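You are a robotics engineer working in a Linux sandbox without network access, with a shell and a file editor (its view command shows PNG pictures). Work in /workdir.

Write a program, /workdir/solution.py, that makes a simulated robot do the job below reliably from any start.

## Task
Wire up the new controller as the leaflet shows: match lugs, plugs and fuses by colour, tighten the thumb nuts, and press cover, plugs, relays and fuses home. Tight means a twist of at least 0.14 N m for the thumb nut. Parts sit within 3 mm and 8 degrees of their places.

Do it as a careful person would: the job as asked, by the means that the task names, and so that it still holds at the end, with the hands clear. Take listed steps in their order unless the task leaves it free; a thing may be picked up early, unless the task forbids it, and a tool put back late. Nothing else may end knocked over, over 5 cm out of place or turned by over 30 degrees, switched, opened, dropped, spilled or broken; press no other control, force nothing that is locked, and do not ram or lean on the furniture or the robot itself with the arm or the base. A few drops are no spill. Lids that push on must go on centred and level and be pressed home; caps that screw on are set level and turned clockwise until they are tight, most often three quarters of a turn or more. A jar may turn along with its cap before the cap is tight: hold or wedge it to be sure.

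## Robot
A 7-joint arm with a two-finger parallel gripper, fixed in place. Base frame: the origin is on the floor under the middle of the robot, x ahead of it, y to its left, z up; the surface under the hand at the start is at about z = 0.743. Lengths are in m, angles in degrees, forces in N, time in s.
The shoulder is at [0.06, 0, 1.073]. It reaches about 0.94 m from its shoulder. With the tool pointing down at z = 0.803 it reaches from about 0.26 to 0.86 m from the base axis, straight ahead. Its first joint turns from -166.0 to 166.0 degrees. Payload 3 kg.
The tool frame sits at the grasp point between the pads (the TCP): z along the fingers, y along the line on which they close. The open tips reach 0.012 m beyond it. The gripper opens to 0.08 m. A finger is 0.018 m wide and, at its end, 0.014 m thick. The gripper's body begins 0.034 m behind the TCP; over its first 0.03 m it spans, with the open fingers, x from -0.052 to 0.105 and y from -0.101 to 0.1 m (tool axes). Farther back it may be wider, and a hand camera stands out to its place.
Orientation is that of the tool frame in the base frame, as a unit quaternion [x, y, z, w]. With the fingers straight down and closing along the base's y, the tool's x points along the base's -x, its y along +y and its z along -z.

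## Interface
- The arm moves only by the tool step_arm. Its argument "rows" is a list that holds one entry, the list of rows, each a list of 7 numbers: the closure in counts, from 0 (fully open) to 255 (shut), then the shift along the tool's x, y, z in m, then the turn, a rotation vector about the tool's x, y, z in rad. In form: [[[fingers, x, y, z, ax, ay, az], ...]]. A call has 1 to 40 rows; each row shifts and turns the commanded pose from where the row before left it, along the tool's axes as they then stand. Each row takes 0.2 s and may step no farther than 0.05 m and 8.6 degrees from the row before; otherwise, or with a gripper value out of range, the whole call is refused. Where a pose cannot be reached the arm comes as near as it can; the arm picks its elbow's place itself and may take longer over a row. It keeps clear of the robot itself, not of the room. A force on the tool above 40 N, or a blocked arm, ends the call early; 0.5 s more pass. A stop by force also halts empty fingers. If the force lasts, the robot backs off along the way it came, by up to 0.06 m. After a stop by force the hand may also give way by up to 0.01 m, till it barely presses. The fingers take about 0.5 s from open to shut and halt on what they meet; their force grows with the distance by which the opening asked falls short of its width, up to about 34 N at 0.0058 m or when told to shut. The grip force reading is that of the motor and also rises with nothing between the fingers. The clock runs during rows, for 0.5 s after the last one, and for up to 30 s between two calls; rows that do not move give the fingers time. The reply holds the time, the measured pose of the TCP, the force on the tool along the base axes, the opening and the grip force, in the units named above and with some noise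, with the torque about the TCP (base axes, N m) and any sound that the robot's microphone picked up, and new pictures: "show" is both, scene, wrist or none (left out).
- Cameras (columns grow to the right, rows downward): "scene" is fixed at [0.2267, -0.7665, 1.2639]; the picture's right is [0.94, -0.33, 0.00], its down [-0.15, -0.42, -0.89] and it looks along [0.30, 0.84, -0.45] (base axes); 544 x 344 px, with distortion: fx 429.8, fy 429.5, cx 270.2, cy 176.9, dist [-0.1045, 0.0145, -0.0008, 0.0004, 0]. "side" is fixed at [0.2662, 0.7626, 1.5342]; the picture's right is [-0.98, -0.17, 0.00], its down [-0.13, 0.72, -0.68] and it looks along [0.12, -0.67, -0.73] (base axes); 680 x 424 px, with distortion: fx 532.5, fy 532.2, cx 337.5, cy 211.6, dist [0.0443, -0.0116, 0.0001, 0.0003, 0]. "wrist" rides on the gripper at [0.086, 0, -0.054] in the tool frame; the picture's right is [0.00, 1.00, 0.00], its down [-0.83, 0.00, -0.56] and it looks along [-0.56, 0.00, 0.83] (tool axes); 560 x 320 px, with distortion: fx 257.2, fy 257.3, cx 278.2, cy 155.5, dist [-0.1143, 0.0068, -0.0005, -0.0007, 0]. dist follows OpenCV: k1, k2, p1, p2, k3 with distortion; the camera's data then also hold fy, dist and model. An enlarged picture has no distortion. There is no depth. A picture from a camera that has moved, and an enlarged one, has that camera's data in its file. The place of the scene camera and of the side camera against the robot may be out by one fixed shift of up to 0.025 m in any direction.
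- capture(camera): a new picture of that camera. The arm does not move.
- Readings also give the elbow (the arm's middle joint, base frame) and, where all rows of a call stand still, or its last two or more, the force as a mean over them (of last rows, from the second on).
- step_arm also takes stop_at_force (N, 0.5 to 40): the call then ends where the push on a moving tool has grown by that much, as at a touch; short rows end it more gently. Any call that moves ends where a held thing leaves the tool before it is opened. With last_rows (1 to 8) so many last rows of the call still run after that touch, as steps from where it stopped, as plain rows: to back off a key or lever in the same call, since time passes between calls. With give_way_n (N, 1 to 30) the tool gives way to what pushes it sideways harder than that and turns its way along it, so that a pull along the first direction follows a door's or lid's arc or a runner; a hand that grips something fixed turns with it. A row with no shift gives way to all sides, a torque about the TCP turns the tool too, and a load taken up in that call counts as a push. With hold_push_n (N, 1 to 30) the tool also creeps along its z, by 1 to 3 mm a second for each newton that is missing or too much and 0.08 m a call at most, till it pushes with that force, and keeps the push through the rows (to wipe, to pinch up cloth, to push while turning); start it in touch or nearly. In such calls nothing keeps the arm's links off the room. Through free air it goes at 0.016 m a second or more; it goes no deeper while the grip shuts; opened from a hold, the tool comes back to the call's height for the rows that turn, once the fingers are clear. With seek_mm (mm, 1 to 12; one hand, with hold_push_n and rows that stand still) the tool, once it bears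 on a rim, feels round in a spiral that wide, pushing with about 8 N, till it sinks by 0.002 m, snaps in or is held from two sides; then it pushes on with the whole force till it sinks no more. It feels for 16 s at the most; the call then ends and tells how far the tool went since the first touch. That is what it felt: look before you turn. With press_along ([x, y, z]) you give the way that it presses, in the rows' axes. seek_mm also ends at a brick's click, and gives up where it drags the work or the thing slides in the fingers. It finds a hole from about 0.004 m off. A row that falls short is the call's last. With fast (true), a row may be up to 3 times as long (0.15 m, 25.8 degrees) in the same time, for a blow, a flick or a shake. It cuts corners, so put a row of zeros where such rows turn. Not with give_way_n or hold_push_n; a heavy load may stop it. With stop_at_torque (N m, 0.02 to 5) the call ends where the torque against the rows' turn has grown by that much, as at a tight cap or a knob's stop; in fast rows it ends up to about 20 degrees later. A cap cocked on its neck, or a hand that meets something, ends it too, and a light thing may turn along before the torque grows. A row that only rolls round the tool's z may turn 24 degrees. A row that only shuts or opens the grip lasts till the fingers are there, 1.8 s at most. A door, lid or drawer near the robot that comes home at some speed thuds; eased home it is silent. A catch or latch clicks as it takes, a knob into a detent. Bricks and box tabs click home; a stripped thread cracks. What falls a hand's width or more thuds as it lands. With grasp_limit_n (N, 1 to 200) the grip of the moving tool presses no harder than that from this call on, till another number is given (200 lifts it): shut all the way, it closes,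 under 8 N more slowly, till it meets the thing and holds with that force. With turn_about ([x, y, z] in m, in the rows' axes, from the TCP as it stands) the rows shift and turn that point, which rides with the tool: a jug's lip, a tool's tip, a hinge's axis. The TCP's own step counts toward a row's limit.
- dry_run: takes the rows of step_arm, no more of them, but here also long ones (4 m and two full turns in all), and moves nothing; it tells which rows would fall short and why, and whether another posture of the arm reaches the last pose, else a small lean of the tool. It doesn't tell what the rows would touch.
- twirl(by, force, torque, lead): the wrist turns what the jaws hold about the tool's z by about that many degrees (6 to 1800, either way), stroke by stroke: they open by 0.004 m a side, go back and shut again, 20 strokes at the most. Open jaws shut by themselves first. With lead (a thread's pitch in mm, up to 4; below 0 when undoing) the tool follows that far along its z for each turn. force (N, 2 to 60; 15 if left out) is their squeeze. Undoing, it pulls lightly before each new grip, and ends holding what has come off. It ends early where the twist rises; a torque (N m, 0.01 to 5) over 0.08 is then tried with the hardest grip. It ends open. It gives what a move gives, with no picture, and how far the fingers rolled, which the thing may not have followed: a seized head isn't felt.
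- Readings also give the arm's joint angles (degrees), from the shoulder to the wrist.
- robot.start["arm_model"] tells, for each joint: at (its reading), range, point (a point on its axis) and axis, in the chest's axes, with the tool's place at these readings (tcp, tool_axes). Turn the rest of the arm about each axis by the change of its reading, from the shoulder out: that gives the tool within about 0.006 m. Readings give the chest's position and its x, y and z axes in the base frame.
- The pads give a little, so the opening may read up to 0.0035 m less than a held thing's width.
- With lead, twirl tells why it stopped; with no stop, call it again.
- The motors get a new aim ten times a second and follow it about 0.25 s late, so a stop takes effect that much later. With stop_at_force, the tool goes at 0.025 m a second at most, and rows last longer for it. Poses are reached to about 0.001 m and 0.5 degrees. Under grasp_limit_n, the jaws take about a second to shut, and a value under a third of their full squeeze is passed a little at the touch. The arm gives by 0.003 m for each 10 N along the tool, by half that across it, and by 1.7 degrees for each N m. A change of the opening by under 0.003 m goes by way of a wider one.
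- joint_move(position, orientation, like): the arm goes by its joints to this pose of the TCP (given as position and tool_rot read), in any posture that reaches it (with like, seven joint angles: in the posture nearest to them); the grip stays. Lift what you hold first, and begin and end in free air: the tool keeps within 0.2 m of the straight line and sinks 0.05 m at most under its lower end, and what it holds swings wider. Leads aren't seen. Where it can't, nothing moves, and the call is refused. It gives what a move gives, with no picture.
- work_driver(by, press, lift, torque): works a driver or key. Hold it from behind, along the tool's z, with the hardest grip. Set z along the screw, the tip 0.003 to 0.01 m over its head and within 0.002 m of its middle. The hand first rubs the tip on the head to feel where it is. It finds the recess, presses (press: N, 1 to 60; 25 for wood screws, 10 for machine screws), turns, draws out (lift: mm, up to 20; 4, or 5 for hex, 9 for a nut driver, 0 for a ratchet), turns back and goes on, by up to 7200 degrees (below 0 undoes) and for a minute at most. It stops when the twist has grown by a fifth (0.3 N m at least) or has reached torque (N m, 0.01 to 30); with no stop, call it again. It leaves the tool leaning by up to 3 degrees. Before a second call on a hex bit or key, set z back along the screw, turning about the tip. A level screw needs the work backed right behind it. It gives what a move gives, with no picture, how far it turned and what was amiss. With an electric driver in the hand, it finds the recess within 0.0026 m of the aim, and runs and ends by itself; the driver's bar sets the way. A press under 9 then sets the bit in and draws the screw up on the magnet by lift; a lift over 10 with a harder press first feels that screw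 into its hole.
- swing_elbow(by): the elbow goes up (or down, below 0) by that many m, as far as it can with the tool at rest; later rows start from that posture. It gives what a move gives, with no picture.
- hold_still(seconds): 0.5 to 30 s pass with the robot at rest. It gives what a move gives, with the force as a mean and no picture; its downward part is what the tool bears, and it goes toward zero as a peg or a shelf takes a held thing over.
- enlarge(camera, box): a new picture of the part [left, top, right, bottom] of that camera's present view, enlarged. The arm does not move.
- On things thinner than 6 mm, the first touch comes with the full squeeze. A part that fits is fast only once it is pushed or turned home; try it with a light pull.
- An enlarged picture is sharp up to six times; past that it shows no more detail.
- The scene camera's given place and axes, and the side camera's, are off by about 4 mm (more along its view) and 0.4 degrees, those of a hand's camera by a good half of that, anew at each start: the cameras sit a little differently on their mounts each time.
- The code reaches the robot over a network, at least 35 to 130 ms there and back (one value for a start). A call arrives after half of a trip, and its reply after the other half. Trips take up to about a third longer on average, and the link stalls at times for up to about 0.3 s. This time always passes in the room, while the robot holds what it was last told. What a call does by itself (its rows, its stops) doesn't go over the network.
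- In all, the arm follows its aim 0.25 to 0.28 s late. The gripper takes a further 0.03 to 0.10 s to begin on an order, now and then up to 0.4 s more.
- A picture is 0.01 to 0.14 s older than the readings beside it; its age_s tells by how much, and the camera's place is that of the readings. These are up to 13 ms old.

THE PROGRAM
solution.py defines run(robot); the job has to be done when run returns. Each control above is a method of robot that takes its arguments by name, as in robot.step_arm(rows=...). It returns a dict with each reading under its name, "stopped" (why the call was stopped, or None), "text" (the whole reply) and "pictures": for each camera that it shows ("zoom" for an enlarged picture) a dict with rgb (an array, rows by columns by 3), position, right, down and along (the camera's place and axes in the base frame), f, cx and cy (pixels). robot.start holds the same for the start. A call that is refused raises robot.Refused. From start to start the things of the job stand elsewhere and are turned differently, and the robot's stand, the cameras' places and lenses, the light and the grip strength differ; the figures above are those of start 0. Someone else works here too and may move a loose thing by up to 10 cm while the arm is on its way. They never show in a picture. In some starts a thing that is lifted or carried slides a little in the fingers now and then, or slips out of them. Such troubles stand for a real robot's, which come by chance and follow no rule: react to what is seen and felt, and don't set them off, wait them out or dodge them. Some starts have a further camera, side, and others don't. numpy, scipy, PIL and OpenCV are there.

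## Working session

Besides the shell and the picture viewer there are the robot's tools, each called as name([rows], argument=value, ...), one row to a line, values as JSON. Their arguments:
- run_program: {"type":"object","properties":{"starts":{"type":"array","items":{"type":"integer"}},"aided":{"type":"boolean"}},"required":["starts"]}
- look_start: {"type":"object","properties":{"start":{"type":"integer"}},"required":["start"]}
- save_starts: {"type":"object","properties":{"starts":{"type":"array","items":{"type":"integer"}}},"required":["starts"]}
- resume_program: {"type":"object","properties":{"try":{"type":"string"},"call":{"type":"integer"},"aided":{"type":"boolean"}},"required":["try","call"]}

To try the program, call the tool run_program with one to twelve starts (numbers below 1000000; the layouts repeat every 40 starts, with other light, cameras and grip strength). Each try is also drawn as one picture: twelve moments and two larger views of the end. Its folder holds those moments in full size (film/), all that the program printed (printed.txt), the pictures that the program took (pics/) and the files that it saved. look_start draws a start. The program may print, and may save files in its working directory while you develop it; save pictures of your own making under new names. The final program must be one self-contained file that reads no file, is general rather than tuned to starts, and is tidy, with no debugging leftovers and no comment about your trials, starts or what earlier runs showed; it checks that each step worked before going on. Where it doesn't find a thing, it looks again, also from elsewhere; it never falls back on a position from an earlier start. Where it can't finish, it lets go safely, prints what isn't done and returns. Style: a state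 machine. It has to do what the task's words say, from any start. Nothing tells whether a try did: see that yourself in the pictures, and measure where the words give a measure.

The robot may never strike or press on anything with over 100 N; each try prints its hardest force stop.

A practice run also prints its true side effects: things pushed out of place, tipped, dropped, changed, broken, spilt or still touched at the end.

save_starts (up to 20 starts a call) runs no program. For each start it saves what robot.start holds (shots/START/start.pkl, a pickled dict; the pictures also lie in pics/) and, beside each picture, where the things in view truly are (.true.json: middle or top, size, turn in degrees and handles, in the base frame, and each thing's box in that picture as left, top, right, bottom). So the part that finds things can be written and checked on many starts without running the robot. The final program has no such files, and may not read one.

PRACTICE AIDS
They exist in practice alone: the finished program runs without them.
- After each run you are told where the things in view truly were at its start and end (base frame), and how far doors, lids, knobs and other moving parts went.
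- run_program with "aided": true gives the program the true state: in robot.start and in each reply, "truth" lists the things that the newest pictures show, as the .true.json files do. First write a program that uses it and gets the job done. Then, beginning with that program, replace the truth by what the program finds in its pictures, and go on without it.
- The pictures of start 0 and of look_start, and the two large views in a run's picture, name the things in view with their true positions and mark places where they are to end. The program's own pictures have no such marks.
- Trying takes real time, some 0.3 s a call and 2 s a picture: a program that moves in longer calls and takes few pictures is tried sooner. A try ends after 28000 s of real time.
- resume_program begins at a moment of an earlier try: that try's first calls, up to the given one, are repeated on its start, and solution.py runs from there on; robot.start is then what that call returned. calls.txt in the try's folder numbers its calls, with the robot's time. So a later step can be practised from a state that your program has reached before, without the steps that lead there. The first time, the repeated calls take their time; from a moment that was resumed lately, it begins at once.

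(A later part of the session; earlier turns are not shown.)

```bash
cd /workdir && cat src/27_search.py src/30_arm.py
```

```text
# --------------------------------------------------------------------------- silhouettes

CHANCE = np.random.default_rng(1)


def body_map(view, colour, lettered):
    """The colour's map, with white lettering and sheen painted over if the part bears any."""
    def closed(image, millimetres):
        return cv2.morphologyEx(image, cv2.MORPH_CLOSE, np.ones([int(millimetres * view.f / view.eye[2]) | 1] * 2))

    plain = colour_map(view, colour)
    if lettered and (colour, lettered) not in view.maps:
        filled = np.minimum(closed(plain, 18), 1.7 * closed(np.maximum(plain, colour_map(view, "white")), 2.5))
        view.maps[colour, lettered] = np.maximum(closed(plain, 3), filled)
    return view.maps[colour, lettered] if lettered else plain


def edge_map(view, blur):
    """The view's edges, spread over some pixels, as vectors at twice their angle."""
    if ("edges", blur) not in view.maps:
        image = np.sqrt(cv2.GaussianBlur(view.rgb, (0, 0), 1.0) + 8)
        gx, gy = cv2.Sobel(image, -1, 1, 0, scale=0.125), cv2.Sobel(image, -1, 0, 1, scale=0.125)
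        doubled = np.dstack([(gy * gy - gx * gx).sum(axis=2), -2 * (gx * gy).sum(axis=2)])
        doubled = unit(doubled) * ramp(np.linalg.norm(doubled, axis=2, keepdims=True) ** 0.5, 0.08, 0.35)
        view.maps["edges", blur] = cv2.GaussianBlur(doubled.astype(np.float32), (0, 0), blur) * np.float32(np.hypot(1, blur / 2.5))
    return view.maps["edges", blur]


def patches(part, view):
    """Where on the bench the view shows patches of the part's colour and thickness, the clearest first."""
    sigma = part.thickness / 2.5 * view.f / view.eye[2]
    shrink = min(1.0, 3.0 / sigma)
    small = cv2.resize(body_map(view, part.colour, bool(part.faces)), None, fx=shrink, fy=shrink, interpolation=cv2.INTER_AREA)
    strength = cv2.GaussianBlur(small, (0, 0), sigma * shrink) - 0.7 * cv2.GaussianBlur(small, (0, 0), 3 * sigma * shrink)
    rows, columns = np.nonzero((strength >= cv2.dilate(strength, np.ones((7, 7)))) & (strength > 0.12))
    order = np.argsort(-strength[rows, columns])
    return view.at_height((np.column_stack([columns, rows])[order] + 0.5) / shrink - 0.5, 10.0)


def silhouette_scores(part, views, poses, band):
    """For each pose, from 0 to 1, how well the part's outline divides its colour from the surroundings."""
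    blob = part.blob
    outward = band * unit(blob.n1 + blob.n2)
    probes = np.vstack([(blob.points + blob.corners.mean(axis=0)) / 2, blob.points - outward, blob.points + outward])
    probes = probes @ poses[:, :3, :3].transpose(0, 2, 1) + poses[:, None, :3, 3]
    total = 0.0
    for view in views:
        eyes = np.einsum("nji,nj->ni", poses[:, :3, :3], view.eye - poses[:, :3, 3])
        front1, front2 = (eyes @ n.T > (blob.points * n).sum(axis=1) for n in (blob.n1, blob.n2))
        rim = front1 != front2
        core, inner, outer = np.split(view.sample(view.project(probes), body_map(view, part.colour, bool(part.faces))), 3, axis=1)
        step = (np.minimum(core + 0.1, inner) - outer) / np.maximum(core.max(axis=1, keepdims=True), 0.4)
        total = total + ((0.6 * ramp(step, 0.05, 0.45) + 0.4 * step) * rim).sum(axis=1) / np.maximum(rim.sum(axis=1), 1)
    return total / len(views)


def edge_scores(shape, views, poses, band):
    """For each pose, up to 1, how well the shape's edges run along those of the views."""
    some = slice(None, None, 1 + len(shape.points) // 600)
    points, total = shape.points[some], 0.0
    for view in views:
        eyes = np.einsum("nji,nj->ni", poses[:, :3, :3], view.eye - poses[:, :3, 3])
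        front1, front2 = (eyes @ n[some].T > (points * n[some]).sum(axis=1) for n in (shape.n1, shape.n2))
        i, j = np.nonzero((front1 != front2) | (front1 & shape.sharp[some]))
        pixels, ahead = (view.project(np.einsum("nij,nj->ni", poses[i, :3, :3], p[j]) + poses[i, :3, 3])
                         for p in (points, points + 0.1 * shape.tangents[some]))
        (tx, ty), (column, row) = unit(ahead - pixels).T, np.clip(np.rint(pixels), 0, view.size - 1).astype(int).T
        edges = edge_map(view, 2 ** int(np.log2(max(1.0, 0.7 * band * view.pixels_per_mm(poses[0, :3, 3])))))[row, column]
        along = np.clip(edges[:, 0] * (tx * tx - ty * ty) + edges[:, 1] * 2 * tx * ty, 0, 1)
        total = total + np.bincount(i, along, len(poses)) / (np.bincount(i, None, len(poses)) + 5)
    return total / len(views)


def scattered(poses, count, spread):
    """`count` copies of each pose, shifted and turned on the spot by chance; the first stays as it is."""
    out = np.repeat(poses, count, axis=0)
    noise = CHANCE.normal(size=(len(out), 6)) * spread
    noise[::count] = 0
    out[:, :3, 3] += noise[:, :3]
    out[:, :3, :3] = Rotation.from_rotvec(noise[:, 3:], degrees=True).as_matrix() @ out[:, :3, :3]
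    return out


def climb(part, views, poses, spread, band, keep, by_edges=False):
    """Improves the best few of the poses in ever finer random steps. Gives them with their scores, the best first."""
    def judged(width):
        scores = silhouette_scores(part, views, poses, width)
        return 0.4 * scores + edge_scores(part.shape, views, poses, width) if by_edges else scores

    poses = poses[np.argsort(-judged(band))[:keep]]
    finest = max(0.8, 1.8 / min(view.pixels_per_mm(poses[0, :3, 3]) for view in views))
    for share in np.geomspace(1.0, 0.35 * finest / band, 12):
        poses = scattered(poses, 24, share * np.asarray(spread))
        poses = poses[np.arange(0, len(poses), 24) + judged(max(finest, share * band)).reshape(-1, 24).argmax(axis=1)]
    return sorted(zip(poses, judged(finest)), key=lambda found: -found[1])


def sightings(part, view, terrain):
    """Resting poses in which the view may show the part, with their scores, the likeliest first."""
    middle, size = part.blob.corners.mean(axis=0), np.ptp(part.blob.corners, axis=0).max()
    spots = patches(part, view)
    found = []
    for spot in spots[terrain.is_open(spots)][:20]:
        heights = [terrain.floor(spot) + apply(rest, middle)[2] for rest in part.rests]
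        poses = np.array([shift(view.at_height(view.project(spot), z) - apply(rest, middle)) @ rest
                          for rest, z in zip(part.rests, heights)])
        step = part.thickness / 5
        found.append(climb(part, [view], scattered(poses, int(12 * size), (size / 6, size / 6, 0, 0, 0, 180)),
                           (step, step, 0, 0, 0, 125 * step / size), part.thickness / 3, 4)[0])
    kept = []
    for pose, score in sorted(found, key=lambda f: -f[1]):
        if terrain.is_open(pose[:3, 3]) and all(norm((pose - other)[:2, 3]) > 10 for other, _ in kept):
            kept.append((pose, score))
    return kept


def faces_view(face, pose, view):
    place = pose @ face.place
    return unit(view.eye - place[:3, 3]) @ place[:3, 2] > 0.25


def lettering_score(faces, pose, views):
    """From 0 to 1, how well the white on the faces lies where it should at this pose."""
    wanted, seen = [[0.0]], [[200.0]]
    for view, face in itertools.product(views, faces):
        if faces_view(face, pose, view):
            white = view.sample(view.project(apply(pose, face.points))).min(axis=2)
            white = np.maximum(white - np.percentile(white, 40), 0)
            seen.append(cv2.GaussianBlur(white, (0, 0), 2.5).ravel())
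            wanted.append(cv2.GaussianBlur(face.white, (0, 0), 2.5).ravel())
    return float(unit(np.concatenate(wanted)) @ unit(np.concatenate(seen)))


def follow_wire(view, colour, pose):
    """Points along the wire that leaves a part's tail, and the turn of the part that would uncoil the wire."""
    image = cv2.GaussianBlur(colour_map(view, colour), (0, 0), 1.0)
    bends = np.array([-40, -24, -12, -4, 4, 12, 24, 40])
    paths, turns, scores = apply(pose, [[(-17, 0, 0)]]), np.zeros(1), np.zeros(1)
    outward, best = heading(-pose[:3, 0]), (0.0, paths[0], 0.0)
    while len(paths[0]) < 80 and norm((paths[0, -1] - OUTLET)[:2]) > 50:
        paths, turns = np.repeat(paths, len(bends), axis=0), (turns[:, None] + bends).ravel()
        angles = np.radians(outward + turns)
        tips = paths[:, -1] + 4 * np.column_stack([np.cos(angles), np.sin(angles), 0 * angles])
        fresh = (np.linalg.norm(paths - tips[:, None], axis=2).min(axis=1) > 3.5) & view.shows(tips)
        scores = (scores[:, None] - (bends / 50) ** 2).ravel() + fresh * view.sample(view.project([tips]), image)[0] - 0.35
        order = np.argsort(-scores)
        _, first = np.unique(np.rint(np.column_stack([tips[order, :2] / 2, turns[order] / 15])), axis=0, return_index=True)
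        kept = order[np.sort(first)[:300]]
        paths, turns, scores = np.concatenate([paths, tips[:, None]], axis=1)[kept], turns[kept], scores[kept]
        if scores[0] > best[0]:
            best = scores[0], paths[0], turns[0]
    _, path, turned = best
    onward = heading(OUTLET - path[-1])
    return path, turned + wrap(onward - outward - turned) - onward
# --------------------------------------------------------------------------- the arm

class Setback(Exception):
    """A step did not work out; the state machine decides what follows."""


def hand_pose(position, yaw, lean=0.0):
    """Fingers down, the camera on the side opposite to the heading `yaw`; a lean lifts the camera."""
    return shift(position) @ turn(Z, yaw) @ turn(Y, lean) @ DOWN


def lifted(pose, by):
    return shift(0, 0, by) @ pose


def at_least(pose, height):
    return lifted(pose, max(0.0, height - pose[2, 3]))


class Linkage:
    """The arm's joints, to tell beforehand how comfortably a pose is reached."""

    def __init__(self, start):
        model = start["arm_model"]
        axes, tool = np.array(start["chest axes"]), np.array(model["tool_axes"])
        chest = frame(1000 * np.array(start["chest position"]), axes[0], axes[2])
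        self.points = apply(chest, 1000 * np.array(model["point"]))
        self.axes = unit(np.array(model["axis"]) @ chest[:3, :3].T)
        self.tool = chest @ frame(1000 * np.array(model["tcp"]), tool[0], tool[2])
        self.rest, self.limits = np.array(model["at"]), np.array(model["range"], float)
        self.limits[3, 1] += 20  # Close to its base, the arm swings its elbow out instead of folding further.

    def forward(self, joints):
        turns = Rotation.from_rotvec(self.axes * np.radians(joints - self.rest)[:, None]).as_matrix()
        rotation, offset, points, axes = np.eye(3), np.zeros(3), [], []
        for point, axis, step in zip(self.points, self.axes, turns):
            points.append(rotation @ point + offset)
            axes.append(rotation @ axis)
            rotation = rotation @ step
            offset = points[-1] - rotation @ point
        tip = rotation @ self.tool[:3, 3] + offset
        return tip, rotation @ self.tool[:3, :3], np.hstack([np.cross(axes, tip - points) / 300, axes]).T

    def margin(self, pose, roll):
        """Degrees left to the nearest joint limit at this pose in the base frame; below 0 if out of reach."""
        joints = np.array([heading(pose[:3, 3]), 25.0, 0.0, 115.0, 0.0, 45.0, -roll])
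        for _ in range(25):
            tip, rotation, slope = self.forward(joints)
            room = np.minimum(joints - self.limits[:, 0], self.limits[:, 1] - joints)
            error = np.r_[(pose[:3, 3] - tip) / 300, Rotation.from_matrix(pose[:3, :3] @ rotation.T).as_rotvec()]
            if norm(error) < 0.002:
                return float(min(room.min(), joints[3] - 24, 80 - abs(joints[4]), 60 - abs(joints[2])))
            freedom = np.array([1, 1, 0.3, 1, 1, np.clip(room[5] / 30, 0.1, 1), 1])
            slope = slope * freedom
            step = np.degrees(freedom * (slope.T @ np.linalg.solve(slope @ slope.T + 1e-3 * np.eye(6), error)))
            joints += step * min(1.0, 20 / np.abs(step).max())
        return -90.0


class Arm:
    """Moves the hand and takes its pictures, in the board frame."""

    TRAVEL_HEIGHT = 95.0
    ROW_UNITS = np.repeat([0.001, np.pi / 180], 3)

    def __init__(self, robot):
        self.robot = robot
        self.mount = Mount()
        self.linkage = Linkage(robot.start)
        self.reply = robot.start
        self.opening = 80.0
        self.scenery = []
        self.base_aim = self.base_pose
        self.lens = robot.start["pictures"]["wrist"]
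        self.camera_offsets = [self.camera_offset(View(self.lens, self.mount))]

    # ---- readings

    @property
    def base_pose(self):
        pose = shift(1000 * np.array(self.reply["position"]))
        pose[:3, :3] = Rotation.from_quat(self.reply["tool_rot"]).as_matrix()
        return pose

    @property
    def pose(self):
        return self.mount.to_work @ self.base_pose

    @property
    def aim(self):
        return self.mount.to_work @ self.base_aim

    @property
    def width(self):
        return 1000 * self.reply["width"]

    @property
    def force(self):
        return self.mount.to_work[:3, :3] @ self.reply["wrist_force"]

    @property
    def torque(self):
        return self.mount.to_work[:3, :3] @ self.reply["torque"]

    def bearing(self, point):
        """The heading from the robot to the point."""
        return heading(np.asarray(point)[:2] - self.mount.to_work[:2, 3])

    def attitude(self, pose):
        """The pose's lean, as a rotation vector, and its yaw, counted the way that the wrist can go."""
        lean = unit(np.cross(-Z, pose[:3, 2])) * angle_between(-Z, pose[:3, 2])
        middle = self.bearing(pose[:3, 3]) - self.linkage.limits[6].mean()
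        return lean, middle + wrap(heading(-(turn(lean, -1) @ pose)[:3, 0]) - middle)

    def margin(self, pose):
        roll = self.attitude(pose)[1] - self.bearing(pose[:3, 3])
        return self.linkage.margin(inverse(self.mount.to_work) @ pose, roll)

    # ---- moves

    def take_reply(self, reply, aim=None):
        self.reply = reply
        self.base_aim = self.base_pose if aim is None or reply["stopped"] else inverse(self.mount.to_work) @ aim
        return reply["stopped"]

    def follow(self, *poses, step=48.0, sweep=8.4, opening=None, **options):
        """Goes through the poses in straight lines. Gives the reason if the robot stopped early."""
        if opening is not None:
            self.opening = float(np.clip(opening, 0, 80))
        closure = round(255 * (1 - self.opening / 80))
        path, rows = [self.aim], []
        for begin, end in zip((self.aim, *poses), poses):
            distance, angle = gap(begin, end)
            count = int(np.ceil(max(distance / step, angle / sweep, 1)))
            for i in range(count):
                change = untwist(inverse(path[-1]) @ blend(begin, end, (i + 1) / count))
                row = np.round(change * self.ROW_UNITS, 4)
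                rows.append([closure, *row.tolist()])
                path.append(path[-1] @ twist(row / self.ROW_UNITS))
        drifts = "hold_push_n" in options or "give_way_n" in options
        for first in range(0, len(rows), 40):
            part = rows[first:first + 40]
            if self.take_reply(self.robot.step_arm(rows=[part], **options), None if drifts else path[first + len(part)]):
                break
        return self.reply["stopped"]

    def move(self, *poses, **options):
        stopped = self.follow(*poses, **options)
        if stopped:
            raise Setback(stopped)

    def stay(self, rows=1, **options):
        return self.follow(*[self.aim] * rows, **options)

    def touch(self, target, force, step=2.5):
        """Goes slowly towards the target. Tells whether it met something on the way."""
        return bool(self.follow(target, step=step, stop_at_force=force))

    def let_go(self, slack, rise=30):
        self.stay(opening=self.width + slack)
        self.move(lifted(self.aim, rise), step=10)

    def travel(self, target, height=TRAVEL_HEIGHT, **options):
        """Goes up, across and down to the target, turning the wrist the way that its range allows."""
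        begin, end = at_least(self.aim, height), at_least(target, height)
        (lean0, yaw0), (lean1, yaw1) = self.attitude(begin), self.attitude(end)
        count = int(np.ceil(max(gap(begin, end)[0] / (0.98 * options.get("step", 48.0)), 1,
                                np.hypot(yaw1 - yaw0, norm(lean1 - lean0)) / (0.9 * options.get("sweep", 8.4)))))
        way = [placed(turn(lean0 + s * (lean1 - lean0), 1) @ hand_pose(0 * Z, yaw0 + s * (yaw1 - yaw0)),
                      begin[:3, 3] + s * (end[:3, 3] - begin[:3, 3])) for s in np.arange(1, count + 1) / count]
        rise = [begin] if gap(self.aim, begin)[0] > 1 else []
        sink = [target] if gap(end, target)[0] > 0.01 else []
        self.move(*rise, *way, *sink, target, **options)
        if not self.is_at(target):
            self.base_aim = self.base_pose
            self.move(target, target)
        if not self.is_at(target):
            self.base_aim = self.base_pose
            raise Setback("the arm fell short of its goal")

    def is_at(self, target):
        distance, angle = gap(self.pose, target)
        return distance < 5 and angle < 2.5

    def unwind(self, point):
        """Turns the shoulder back, high over the bench, if it has flipped into the posture with less room."""
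        if abs(self.reply["joint angles"][2]) < 95:
            return
        joints = np.array([heading(apply(inverse(self.mount.to_work), point)), 0.0, 0.0, 135.0, 0.0, 45.0, 0.0])
        tip, rotation, _ = self.linkage.forward(joints)
        self.travel(self.mount.to_work @ frame(tip, rotation[:, 0], rotation[:, 2]))
        with contextlib.suppress(self.robot.Refused):
            self.take_reply(self.robot.joint_move(position=(tip / 1000).tolist(), like=joints.tolist(),
                                                  orientation=Rotation.from_matrix(rotation).as_quat().tolist()))

    def settle(self, target, step=8):
        """Goes to the target, then takes out most of what is left between it and the measured pose."""
        self.move(target, step=step)
        for _ in range(2):
            distance, angle = gap(self.pose, target)
            if distance < 0.9 and angle < 0.8:
                return
            self.base_aim = blend(self.base_aim, self.base_pose, 0.9 if distance > 2 else 0.6)
            self.move(target)

    def seek(self, direction, force, radius=3):
        """Presses along the direction, feeling round for the way in. Tells whether a snap was heard."""
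        along = np.round(direction @ self.aim[:3, :3], 4).tolist()
        self.stay(8, hold_push_n=force, seek_mm=radius, press_along=along)
        return "snap" in str(self.reply.get("heard"))

    def roll_to(self, yaw, **options):
        """Turns the hand quickly about its own axis. Gives the reason if the robot stopped early."""
        by = self.attitude(self.aim)[1] - yaw
        steps = np.linspace(0, by, int(abs(by) / 23.5) + 2)[1:]
        return self.follow(*[self.aim @ turn(Z, angle) for angle in steps], sweep=23.9, **options)

    # ---- pictures

    def camera_offset(self, view):
        """How far the hand's place by the picture's data lies from its place by the last reading."""
        return (view.given @ inverse(CAMERA) - self.base_pose)[:3, 3]

    def viewpoint(self, point, yaw, lean, distance):
        """The hand's pose from which the camera sees the point, clear of the fingers."""
        pose = hand_pose(0 * Z, yaw, lean)
        return placed(pose, point - apply(pose @ CAMERA, distance * unit([0, -0.15, 1])))

    def outlook(self, point, yaw, lean, distance):
        """The viewpoint within reach that is most like the one asked for."""
        turned = wrap(self.bearing(point) - yaw)
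        for less, share in sorted(itertools.product((0, 13, 26, 40, 55, -15, -30), (0, 0.3, 0.6, 1)),
                                  key=lambda change: abs(change[0]) + 45 * change[1]):
            pose = self.viewpoint(point, yaw + share * turned, lean - less, distance)
            if self.margin(at_least(pose, self.TRAVEL_HEIGHT)) > 3:
                return pose
        raise Setback("no view of the place is within reach")

    def look(self, point, field, exact=True):
        """An enlarged picture, about `field` wide at the point. An exact one is taken with the arm at rest."""
        local = apply(inverse(self.pose @ CAMERA), point)
        flat = local[:2] / max(local[2], 1.0)
        k1 = 0.0 if self.lens.get("dist") is None else self.lens["dist"][0]
        middle = self.lens["f"] * flat * (1 + k1 * min(flat @ flat, 1.5)) + (self.lens["cx"], self.lens["cy"])
        size = np.array(self.lens["rgb"].shape[1::-1])
        half = size / 2 * np.clip(self.lens["f"] * field / norm(local) / size[0], 1 / 6, 1)
        middle = np.clip(middle, half, size - half)
        cut = np.rint(np.r_[middle - half, middle + half]).astype(int).tolist()
        restless = False
        for _ in range(3):
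            if exact and restless:
                self.stay()
            picture = self.robot.enlarge(camera="wrist", box=cut)["pictures"]["zoom"]
            view = View(picture, self.mount, fingers_at(self.pose, self.width) + self.scenery)
            offset = self.camera_offset(view)
            usual = np.median(self.camera_offsets, axis=0)
            self.camera_offsets.append(offset)
            restless = norm(offset - usual) > 0.6
            if not (exact and restless):
                break
        view.given[:3, 3] -= usual if restless else (usual + offset) / 2
        view.hand = self.pose
        return view
```

```bash
cd /workdir && cat src/40_site.py src/42_terrain.py src/45_plan.py
```

```text
# --------------------------------------------------------------------------- finding the board

def spot_board(view, middle, reach):
    """The board's rough pose in the base frame, and the share of its landmarks that agree."""
    plan = Plan((middle[0], middle[1], SURFACE_HEIGHT + 16), reach, 4.0)
    pose, share = plan.match(view, LANDMARKS, np.arange(0, 360, 2.5))[0]
    return lifted(pose, -16), share


def rough_board_poses(arm):
    """Guesses at the board's pose: from the fixed cameras, then from the hand looking around."""
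    for name, picture in arm.robot.start["pictures"].items():
        if name != "wrist":
            view = View(picture, Mount())
            view.mount.cast = grey_balance(view.rgb)
            yield spot_board(view, (0, 0), 1000)
    for bearing in (0, 45, 90, 0, -45, -90):
        arm.mount.to_work = shift(0, 0, -SURFACE_HEIGHT)
        spot = apply(turn(Z, bearing), (450, 0, 0))
        arm.travel(arm.viewpoint(spot, bearing, 25, 460), height=300)
        view = arm.look(spot, 1100, exact=False)
        arm.mount.to_work = np.eye(4)
        arm.mount.cast = grey_balance(view.rgb)
        yield spot_board(view, spot, 600)


def register_board(matches, mount, spread):
    """Fits the board's pose and the camera's mount to the board's edges as matched in several views."""
    to_work, error, scale = mount.to_work, untwist(mount.error), mount.scale

    def errors(change):
        mount.to_work = twist([*change[:3], 0, 0, change[3]]) @ to_work
        mount.error, mount.scale = twist(error + change[4:10]), scale + change[10] / 100
        return np.concatenate([m.errors(np.eye(4)) for m in matches])

    def prior(change):
        return np.r_[(error + change[4:10]) / (1.0, 1.0, 1.5, 0.1, 0.1, 0.1), (100 * (scale - 1) + change[10]) / 0.1]

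    errors(robust_step(errors, 11, np.concatenate([m.weight for m in matches]), spread, prior))


def match_board(view):
    """The board's edges in one view, found without trusting the camera's place to better than a few millimetres."""
    pose = likeliest(BOARD, slides(view, 7), view)
    pose, _ = fit(BOARD, pose, [view], (4, 4, 4, 0.3, 0.3, 1), (3.0, 2.0, 1.4, 1.0, 0.7))
    match = EdgeMatch(view, BOARD, pose, 2.5)
    match.weight *= np.abs(match.errors(pose)) < 1.2
    return match


def locate_board(arm, rough):
    """Looks at the board from several sides and sets the board frame. Tells whether the views agree."""
    mount = arm.mount
    mount.to_work, mount.error, mount.scale = inverse(rough), np.eye(4), 1.0
    middle = np.array([0.0, -80.0, 15.0])
    outlook = arm.viewpoint(middle, 0, 30, 340)
    arm.travel(outlook, height=max(outlook[2, 3], arm.pose[2, 3]))
    wide = arm.look(middle, 520)
    mount.cast, mount.to_work = grey_balance(wide.rgb), np.eye(4)
    better, share = spot_board(wide, rough[:2, 3], 400)
    mount.to_work = inverse(better if share > 0.65 else rough)
    if share <= 0.65:
        return False
    matches = [match_board(wide)]
    for point, yaw, lean, distance, field in (((10, 0, 15), 0, 45, 220, 260), ((12, 95, 20), -75, 0, 160, 140),
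                                              ((5, -190, 20), 0, -8, 180, 190), ((5, -200, 20), 90, 0, 160, 160),
                                              ((12, 95, 20), 105, 30, 170, 140)):
        register_board(matches, mount, 5.0)
        pose = arm.viewpoint(np.array(point, float), yaw, lean, distance)
        if arm.margin(pose) > 3:
            arm.travel(pose, height=80)
            matches.append(match_board(arm.look(point, field)))
    register_board(matches, mount, 5.0)
    for reach in (3, 2, 2):
        matches = [EdgeMatch(m.view, BOARD, np.eye(4), reach) for m in matches]
        register_board(matches, mount, 0.5)
    agreed = sum(agreement([m], np.eye(4), 0.3) > 0.4 for m in matches)
    return agreed >= max(4, len(matches) - 1)
# --------------------------------------------------------------------------- what stands on the bench

def disc(diameter):
    return cv2.getStructuringElement(cv2.MORPH_ELLIPSE, (diameter, diameter))


class Terrain:
    """Heights over the bench on a millimetre grid: the bare ground, what is fixed, and loose things as last seen."""

    CORNER = np.array([-260, -520])
    SIZE = np.array([780, 1200])

    def __init__(self):
        self.ground = np.full(self.SIZE[::-1], TABLE, np.float32)
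        self.stamp(self.ground, PLATE)
        self.loose = self.ground.copy()
        self.seen = np.zeros(self.ground.shape, bool)
        self.x, self.y = np.meshgrid(*[c + np.arange(n, dtype=np.float32) for c, n in zip(self.CORNER, self.SIZE)])
        self.fixed = self.built_on = self.open = None
        self.furnish([], None)

    def cells(self, points):
        return np.clip(np.rint(np.asarray(points)[..., :2] - self.CORNER), 0, self.SIZE - 1).astype(np.int32)

    def read(self, layer, points):
        cells = self.cells(points)
        return layer[cells[..., 1], cells[..., 0]]

    def stamp(self, layer, shape, pose=np.eye(4)):
        for solid in shape.solids:
            corners = apply(pose, solid.corners)
            inside = cv2.fillConvexPoly(np.zeros(layer.shape, np.uint8), cv2.convexHull(self.cells(corners)), 1) > 0
            layer[inside] = np.maximum(layer[inside], corners[:, 2].max())

    def furnish(self, installed, lost_at):
        """Notes what is fixed. Loose parts are expected on top of that only around a point where one was lost."""
        self.fixed, taken = self.ground.copy(), self.ground.copy()
        for part in installed:
            self.stamp(taken, part.shape, part.seat)
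        self.stamp(self.fixed, BOARD)
        self.stamp(self.fixed, LEAFLET)
        self.fixed = np.maximum(self.fixed, taken)
        self.built_on = self.fixed > self.ground
        self.stamp(self.fixed, TRAY)
        self.open = ~self.built_on & (self.x > BENCH_FRONT - 8)
        if lost_at is not None:
            self.open |= (np.hypot(self.x - lost_at[0], self.y - lost_at[1]) < 70) & (taken == self.ground)

    def is_open(self, points):
        """Whether a loose part can lie there."""
        return self.read(self.open, points)

    def floor(self, point):
        return self.read(self.fixed if self.read(self.built_on, point) else self.ground, point)

    def in_sight(self, point, eye):
        """Whether nothing fixed stands between the eye and the near side of a thing at the point."""
        line = np.linspace(point + 12 * unit((eye - point) * (1, 1, 0)), eye, 80)
        return (self.read(self.fixed, line) < np.maximum(line[:, 2], 15)).all()

    def heights_in(self, view, shape, pose):
        """The heights of the loose things in one view, told by their width; infinite where it shows nothing."""
        def pixels(above):
            return view.project(np.dstack([self.x, self.y, self.fixed + above]))

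        others = np.ones(view.rgb.shape[:2], np.uint8)
        for solid in shape.solids if shape else []:
            cv2.fillConvexPoly(others, cv2.convexHull(np.rint(view.project(apply(pose, solid.corners))).astype(np.int32)), 0)
        for solid in BOARD.solids:
            if view.shows(solid.corners, -200).all():
                cv2.fillConvexPoly(others, cv2.convexHull(np.rint(view.project(solid.corners)).astype(np.int32)), 0)
        others = cv2.erode(others, disc(2 * int(1 + 1.5 * view.f / view.eye[2]) + 1))
        black = body_map(view, "black", lettered=True) * others
        coloured = np.max([colour_map(view, colour) for colour in HUES], axis=0) * others
        bench, seam = self.x > BENCH_FRONT, np.abs(self.y - BENCH_SEAM) < 9
        height = np.zeros(self.ground.shape, np.float32)
        for tall, black_width, coloured_width in ((4.6, 3, 3), (11, 8, 7), (21, 15, 27), (30, 25, 60)):
            low, high = pixels(0.3 * tall), pixels(0.85 * tall)
            for image, width, where in ((black, black_width, bench & (~seam | (tall > 20))), (coloured, coloured_width, True)):
                mask = (np.minimum(view.sample(low, image), view.sample(high, image)) > 0.58) & where
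                height[cv2.morphologyEx(mask.astype(np.uint8), cv2.MORPH_OPEN, disc(width)) > 0] = tall
        height[(height > 10) & (self.fixed > 10)] = 29
        height[self.built_on] = 0
        flat = pixels(0)
        shown = ((flat >= 0) & (flat < np.minimum(view.size, view.centre + (9 * view.f, 0.22 * view.f)))).all(axis=2)
        return np.where(shown, height, np.inf)

    def survey(self, views, shape=None, pose=None):
        """Notes the loose things that the views show, all but the given one."""
        height = np.min([self.heights_in(view, shape, pose) for view in views], axis=0)
        shown = np.isfinite(height)
        self.loose[shown] = np.where(height > 0, self.fixed + height, self.ground)[shown]
        self.seen |= shown

    def relief(self, margin):
        """All heights, each spread sideways by the margin."""
        return cv2.dilate(np.maximum(self.fixed, self.loose), disc(2 * margin + 1))

    def intrusion(self, relief, hands, openings):
        """How far each of the hand's poses would have to rise to be clear of the relief."""
        points = HAND_POINTS @ hands[:, :3, :3].transpose(0, 2, 1) + hands[:, None, :3, 3]
        points += HAND_SIDES[:, None] * (np.reshape(openings, (-1, 1)) / 2 * hands[:, :3, 1])[:, None]
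        return (self.read(relief, points) - points[..., 2]).max(axis=1)

    def free_spots(self, near, count, least_room, passable):
        """Places on level ground close to a point, with nothing higher than `passable` around them."""
        brush = disc(2 * least_room - 15)
        usable = (cv2.dilate(self.ground, brush) == cv2.erode(self.ground, brush)) & (cv2.erode(self.seen.astype(np.uint8), brush) > 0)
        usable &= (self.x > BENCH_FRONT + 45) & (self.x < 300) & (self.y > -290) & (self.y < BENCH_SEAM - 40)
        room = cv2.distanceTransform((self.relief(0) < self.ground + passable).astype(np.uint8), cv2.DIST_L2, 5)
        merit = 1000 + np.minimum(room, 2 * least_room) - 0.4 * np.hypot(self.x - near[0], self.y - near[1])
        merit = np.where(usable & (room > least_room), merit, 0).astype(np.float32)
        spots = []
        while len(spots) < count and merit.max() > 0:
            row, column = np.unravel_index(merit.argmax(), merit.shape)
            spots.append(np.array([self.x[row, column], self.y[row, column], self.ground[row, column]], float))
            cv2.circle(merit, (int(column), int(row)), 50, 0.0, -1)
        return spots
# --------------------------------------------------------------------------- choosing a grip

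# hand: the hand's pose; held: where the part will sit in the hand.
Grip = collections.namedtuple("Grip", "cost hand held width opening final")
# turned: by how much the hand should turn on the way so that a wire uncoils, or None.
Goal = collections.namedtuple("Goal", "cost pose turned is_seat")
Route = collections.namedtuple("Route", "cost grip goal")


def lean_of(hands):
    return np.degrees(np.arccos(np.clip(-hands[..., 2, 2], -1, 1)))


class Hold:
    """The grips on one portion of a part that close along one axis: at some angles about it, with the pads at some points.

    A hold that is not final serves only to bring the part to a place where it is easier to take.
    """

    def __init__(self, portion, axis, angles, pads, cost=0.0, final=True):
        self.points = grid(*[np.linspace(*span(extent), 9) for extent in portion])
        extent = np.ptp(self.points, axis=0)
        self.width = float(extent @ np.abs(axis))
        self.area = extent.prod() / self.width
        ways = [apply(turn(axis, angle), Y if axis[2] else -Z) for angle in angles]
        self.hands = np.array([frame(pad, np.cross(axis, way), way) @ shift(0, 0, -3) for way in ways for pad in pads])
        self.cost, self.final = cost, final


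def both_ways(portion, axis, *details, **options):
    return [Hold(portion, side * axis, *details, **options) for side in (-1, 1)]


class Planner:
    """Finds a grip that is clear of everything and within reach, where the part lies and where it is to go."""

    LEAST_PAD_AREA = 28.0
    DETOUR = 8.0

    def __init__(self, arm, terrain, part):
        self.arm, self.terrain, self.part = arm, terrain, part
        self.near, self.wide = terrain.relief(1), terrain.relief(3)
        self.known = {}

    def best_route(self, pose, aside):
        """Straight to the part's seat if that goes well; else, or if it is only in the way, to a stopover.

        As a last resort the fingers may feel their way down among the loose things.
        """
        routes, stopovers = [], None
        for rolls, bold in (([None], False), ([0, -14, 14], False), ([0, -14, 14], True)):
            if bold:
                if routes or not self.part.setbacks:
                    break
                self.near = cv2.dilate(self.terrain.fixed, disc(3))
            grips = self.grips(pose, rolls)
            if not aside:
                routes += self.to_seat(grips, self.part.coil)
            if grips and not any(route.cost < 4 + self.DETOUR for route in routes):
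                stopovers = stopovers or self.part.stopovers(self, pose, aside)
                routes += self.route(grips, stopovers, 53)
            if any(route.cost < 12 + self.DETOUR for route in routes):
                break
        return min(routes, key=lambda route: route.cost, default=None)

    def to_seat(self, grips, turned=None):
        return self.route([grip for grip in grips if grip.final], [Goal(0.0, self.part.seat, turned, True)], self.part.most_lean)

    def strain(self, hand):
        """A cost that grows as the hand's pose brings a joint near its limit; infinite if it is out of reach."""
        key = tuple(np.rint(hand[:3] * (20, 20, 20, 0.1)).ravel())
            margin = min(self.arm.margin(hand), self.arm.margin(lifted(hand, 50)) + 2)
            self.known[key] = max(0.0, 20 - margin) / 8 if margin > 3 else np.inf

    def grips(self, pose, rolls=(None,)):
        """All ways to take the part at this pose, with the closing line at these slopes or, for None, about level."""
        return [grip for twin, hold, roll in itertools.product(self.part.symmetries, self.part.holds, rolls)
                for grip in self.grips_of_hold(pose @ twin, hold, roll)]

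    def grips_of_hold(self, pose, hold, roll):
        across = (pose @ hold.hands[0])[:3, 1]
        slope = 90 - angle_between(across, Z)
        askew = slope - (np.clip(slope, -self.part.most_roll, self.part.most_roll) if roll is None else roll)
        aligned = placed(turn(unit(np.cross(across, Z)), -askew) @ pose, pose[:3, 3])
        hands = aligned @ hold.hands
        hands = hands[lean_of(hands) < 53]
        if abs(askew) > 36 or not len(hands):
            return []
        body = apply(pose, hold.points)
        spanned = max(hold.width, np.ptp(body @ hands[0, :3, 1]))
        hands[:, 2, 3] += np.maximum(0, self.terrain.intrusion(self.near, hands, spanned + 3) + 0.9)
        crowding = np.clip(self.terrain.intrusion(self.wide, hands, spanned + 9), 0, 10)
        slack = 4 + sum(2.5 * (self.terrain.intrusion(self.near, hands, spanned + more) < 0) for more in (8, 12))
        local = (body - hands[:, None, :3, 3]) @ hands[:, :3, :3]
        area = hold.area * (ramp(np.abs(local[..., 0]), 10.3, 7.3) * ramp(np.abs(local[..., 2] - 3), 10.2, 8.2)).mean(axis=1)
        cost = hold.cost + 250 / (area + 1) + 0.3 * crowding + 0.15 * abs(askew) + 0.03 * lean_of(hands)
        for failed in self.part.failed_grips:
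            cost += 4 * (np.abs(hands - failed)[:, :3] * (3, 3, 3, 0.15) < 1).all(axis=(1, 2))
        return [Grip(cost[i], hands[i], inverse(hands[i]) @ aligned, hold.width, spanned + slack[i], hold.final)
                for i in np.flatnonzero(area > self.LEAST_PAD_AREA)]

    def route(self, grips, goals, most_lean):
        """The best pair of grip and goal, as a list of one route or none."""
        options = []
        holds = np.array([inverse(grip.held) for grip in grips]).reshape(-1, 4, 4)
        openings = np.array([grip.width + 4 for grip in grips])
        for goal in goals:
            hands = goal.pose @ holds
            index = np.flatnonzero((lean_of(hands) < most_lean) & (np.abs(hands[:, 2, 1]) < 0.2))
            index = index[self.terrain.intrusion(self.terrain.fixed, hands[index], openings[index]) < (-0.5 if goal.is_seat else 2.5)]
            crowding = np.clip(self.terrain.intrusion(self.wide, hands[index], openings[index]) + 2, 0, 12)
            for i, cost in zip(index, goal.cost + 0.3 * crowding + 2 * lean_of(hands[index]) / most_lean):
                if goal.turned is not None:
                    cost += 14 * (abs(self.arm.attitude(hands[i])[1] - self.arm.attitude(grips[i].hand)[1] - goal.turned) > 150)
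                options.append(Route(grips[i].cost + cost, grips[i], goal))
        best = Route(np.inf, None, None)
        for cost, grip, goal in sorted(options, key=lambda route: route.cost):
            if cost >= best.cost:
                break
            cost += self.strain(grip.hand) + self.strain(goal.pose @ inverse(grip.held))
            if cost < best.cost:
                best = Route(cost, grip, goal)
        return [best] if best.grip else []
```

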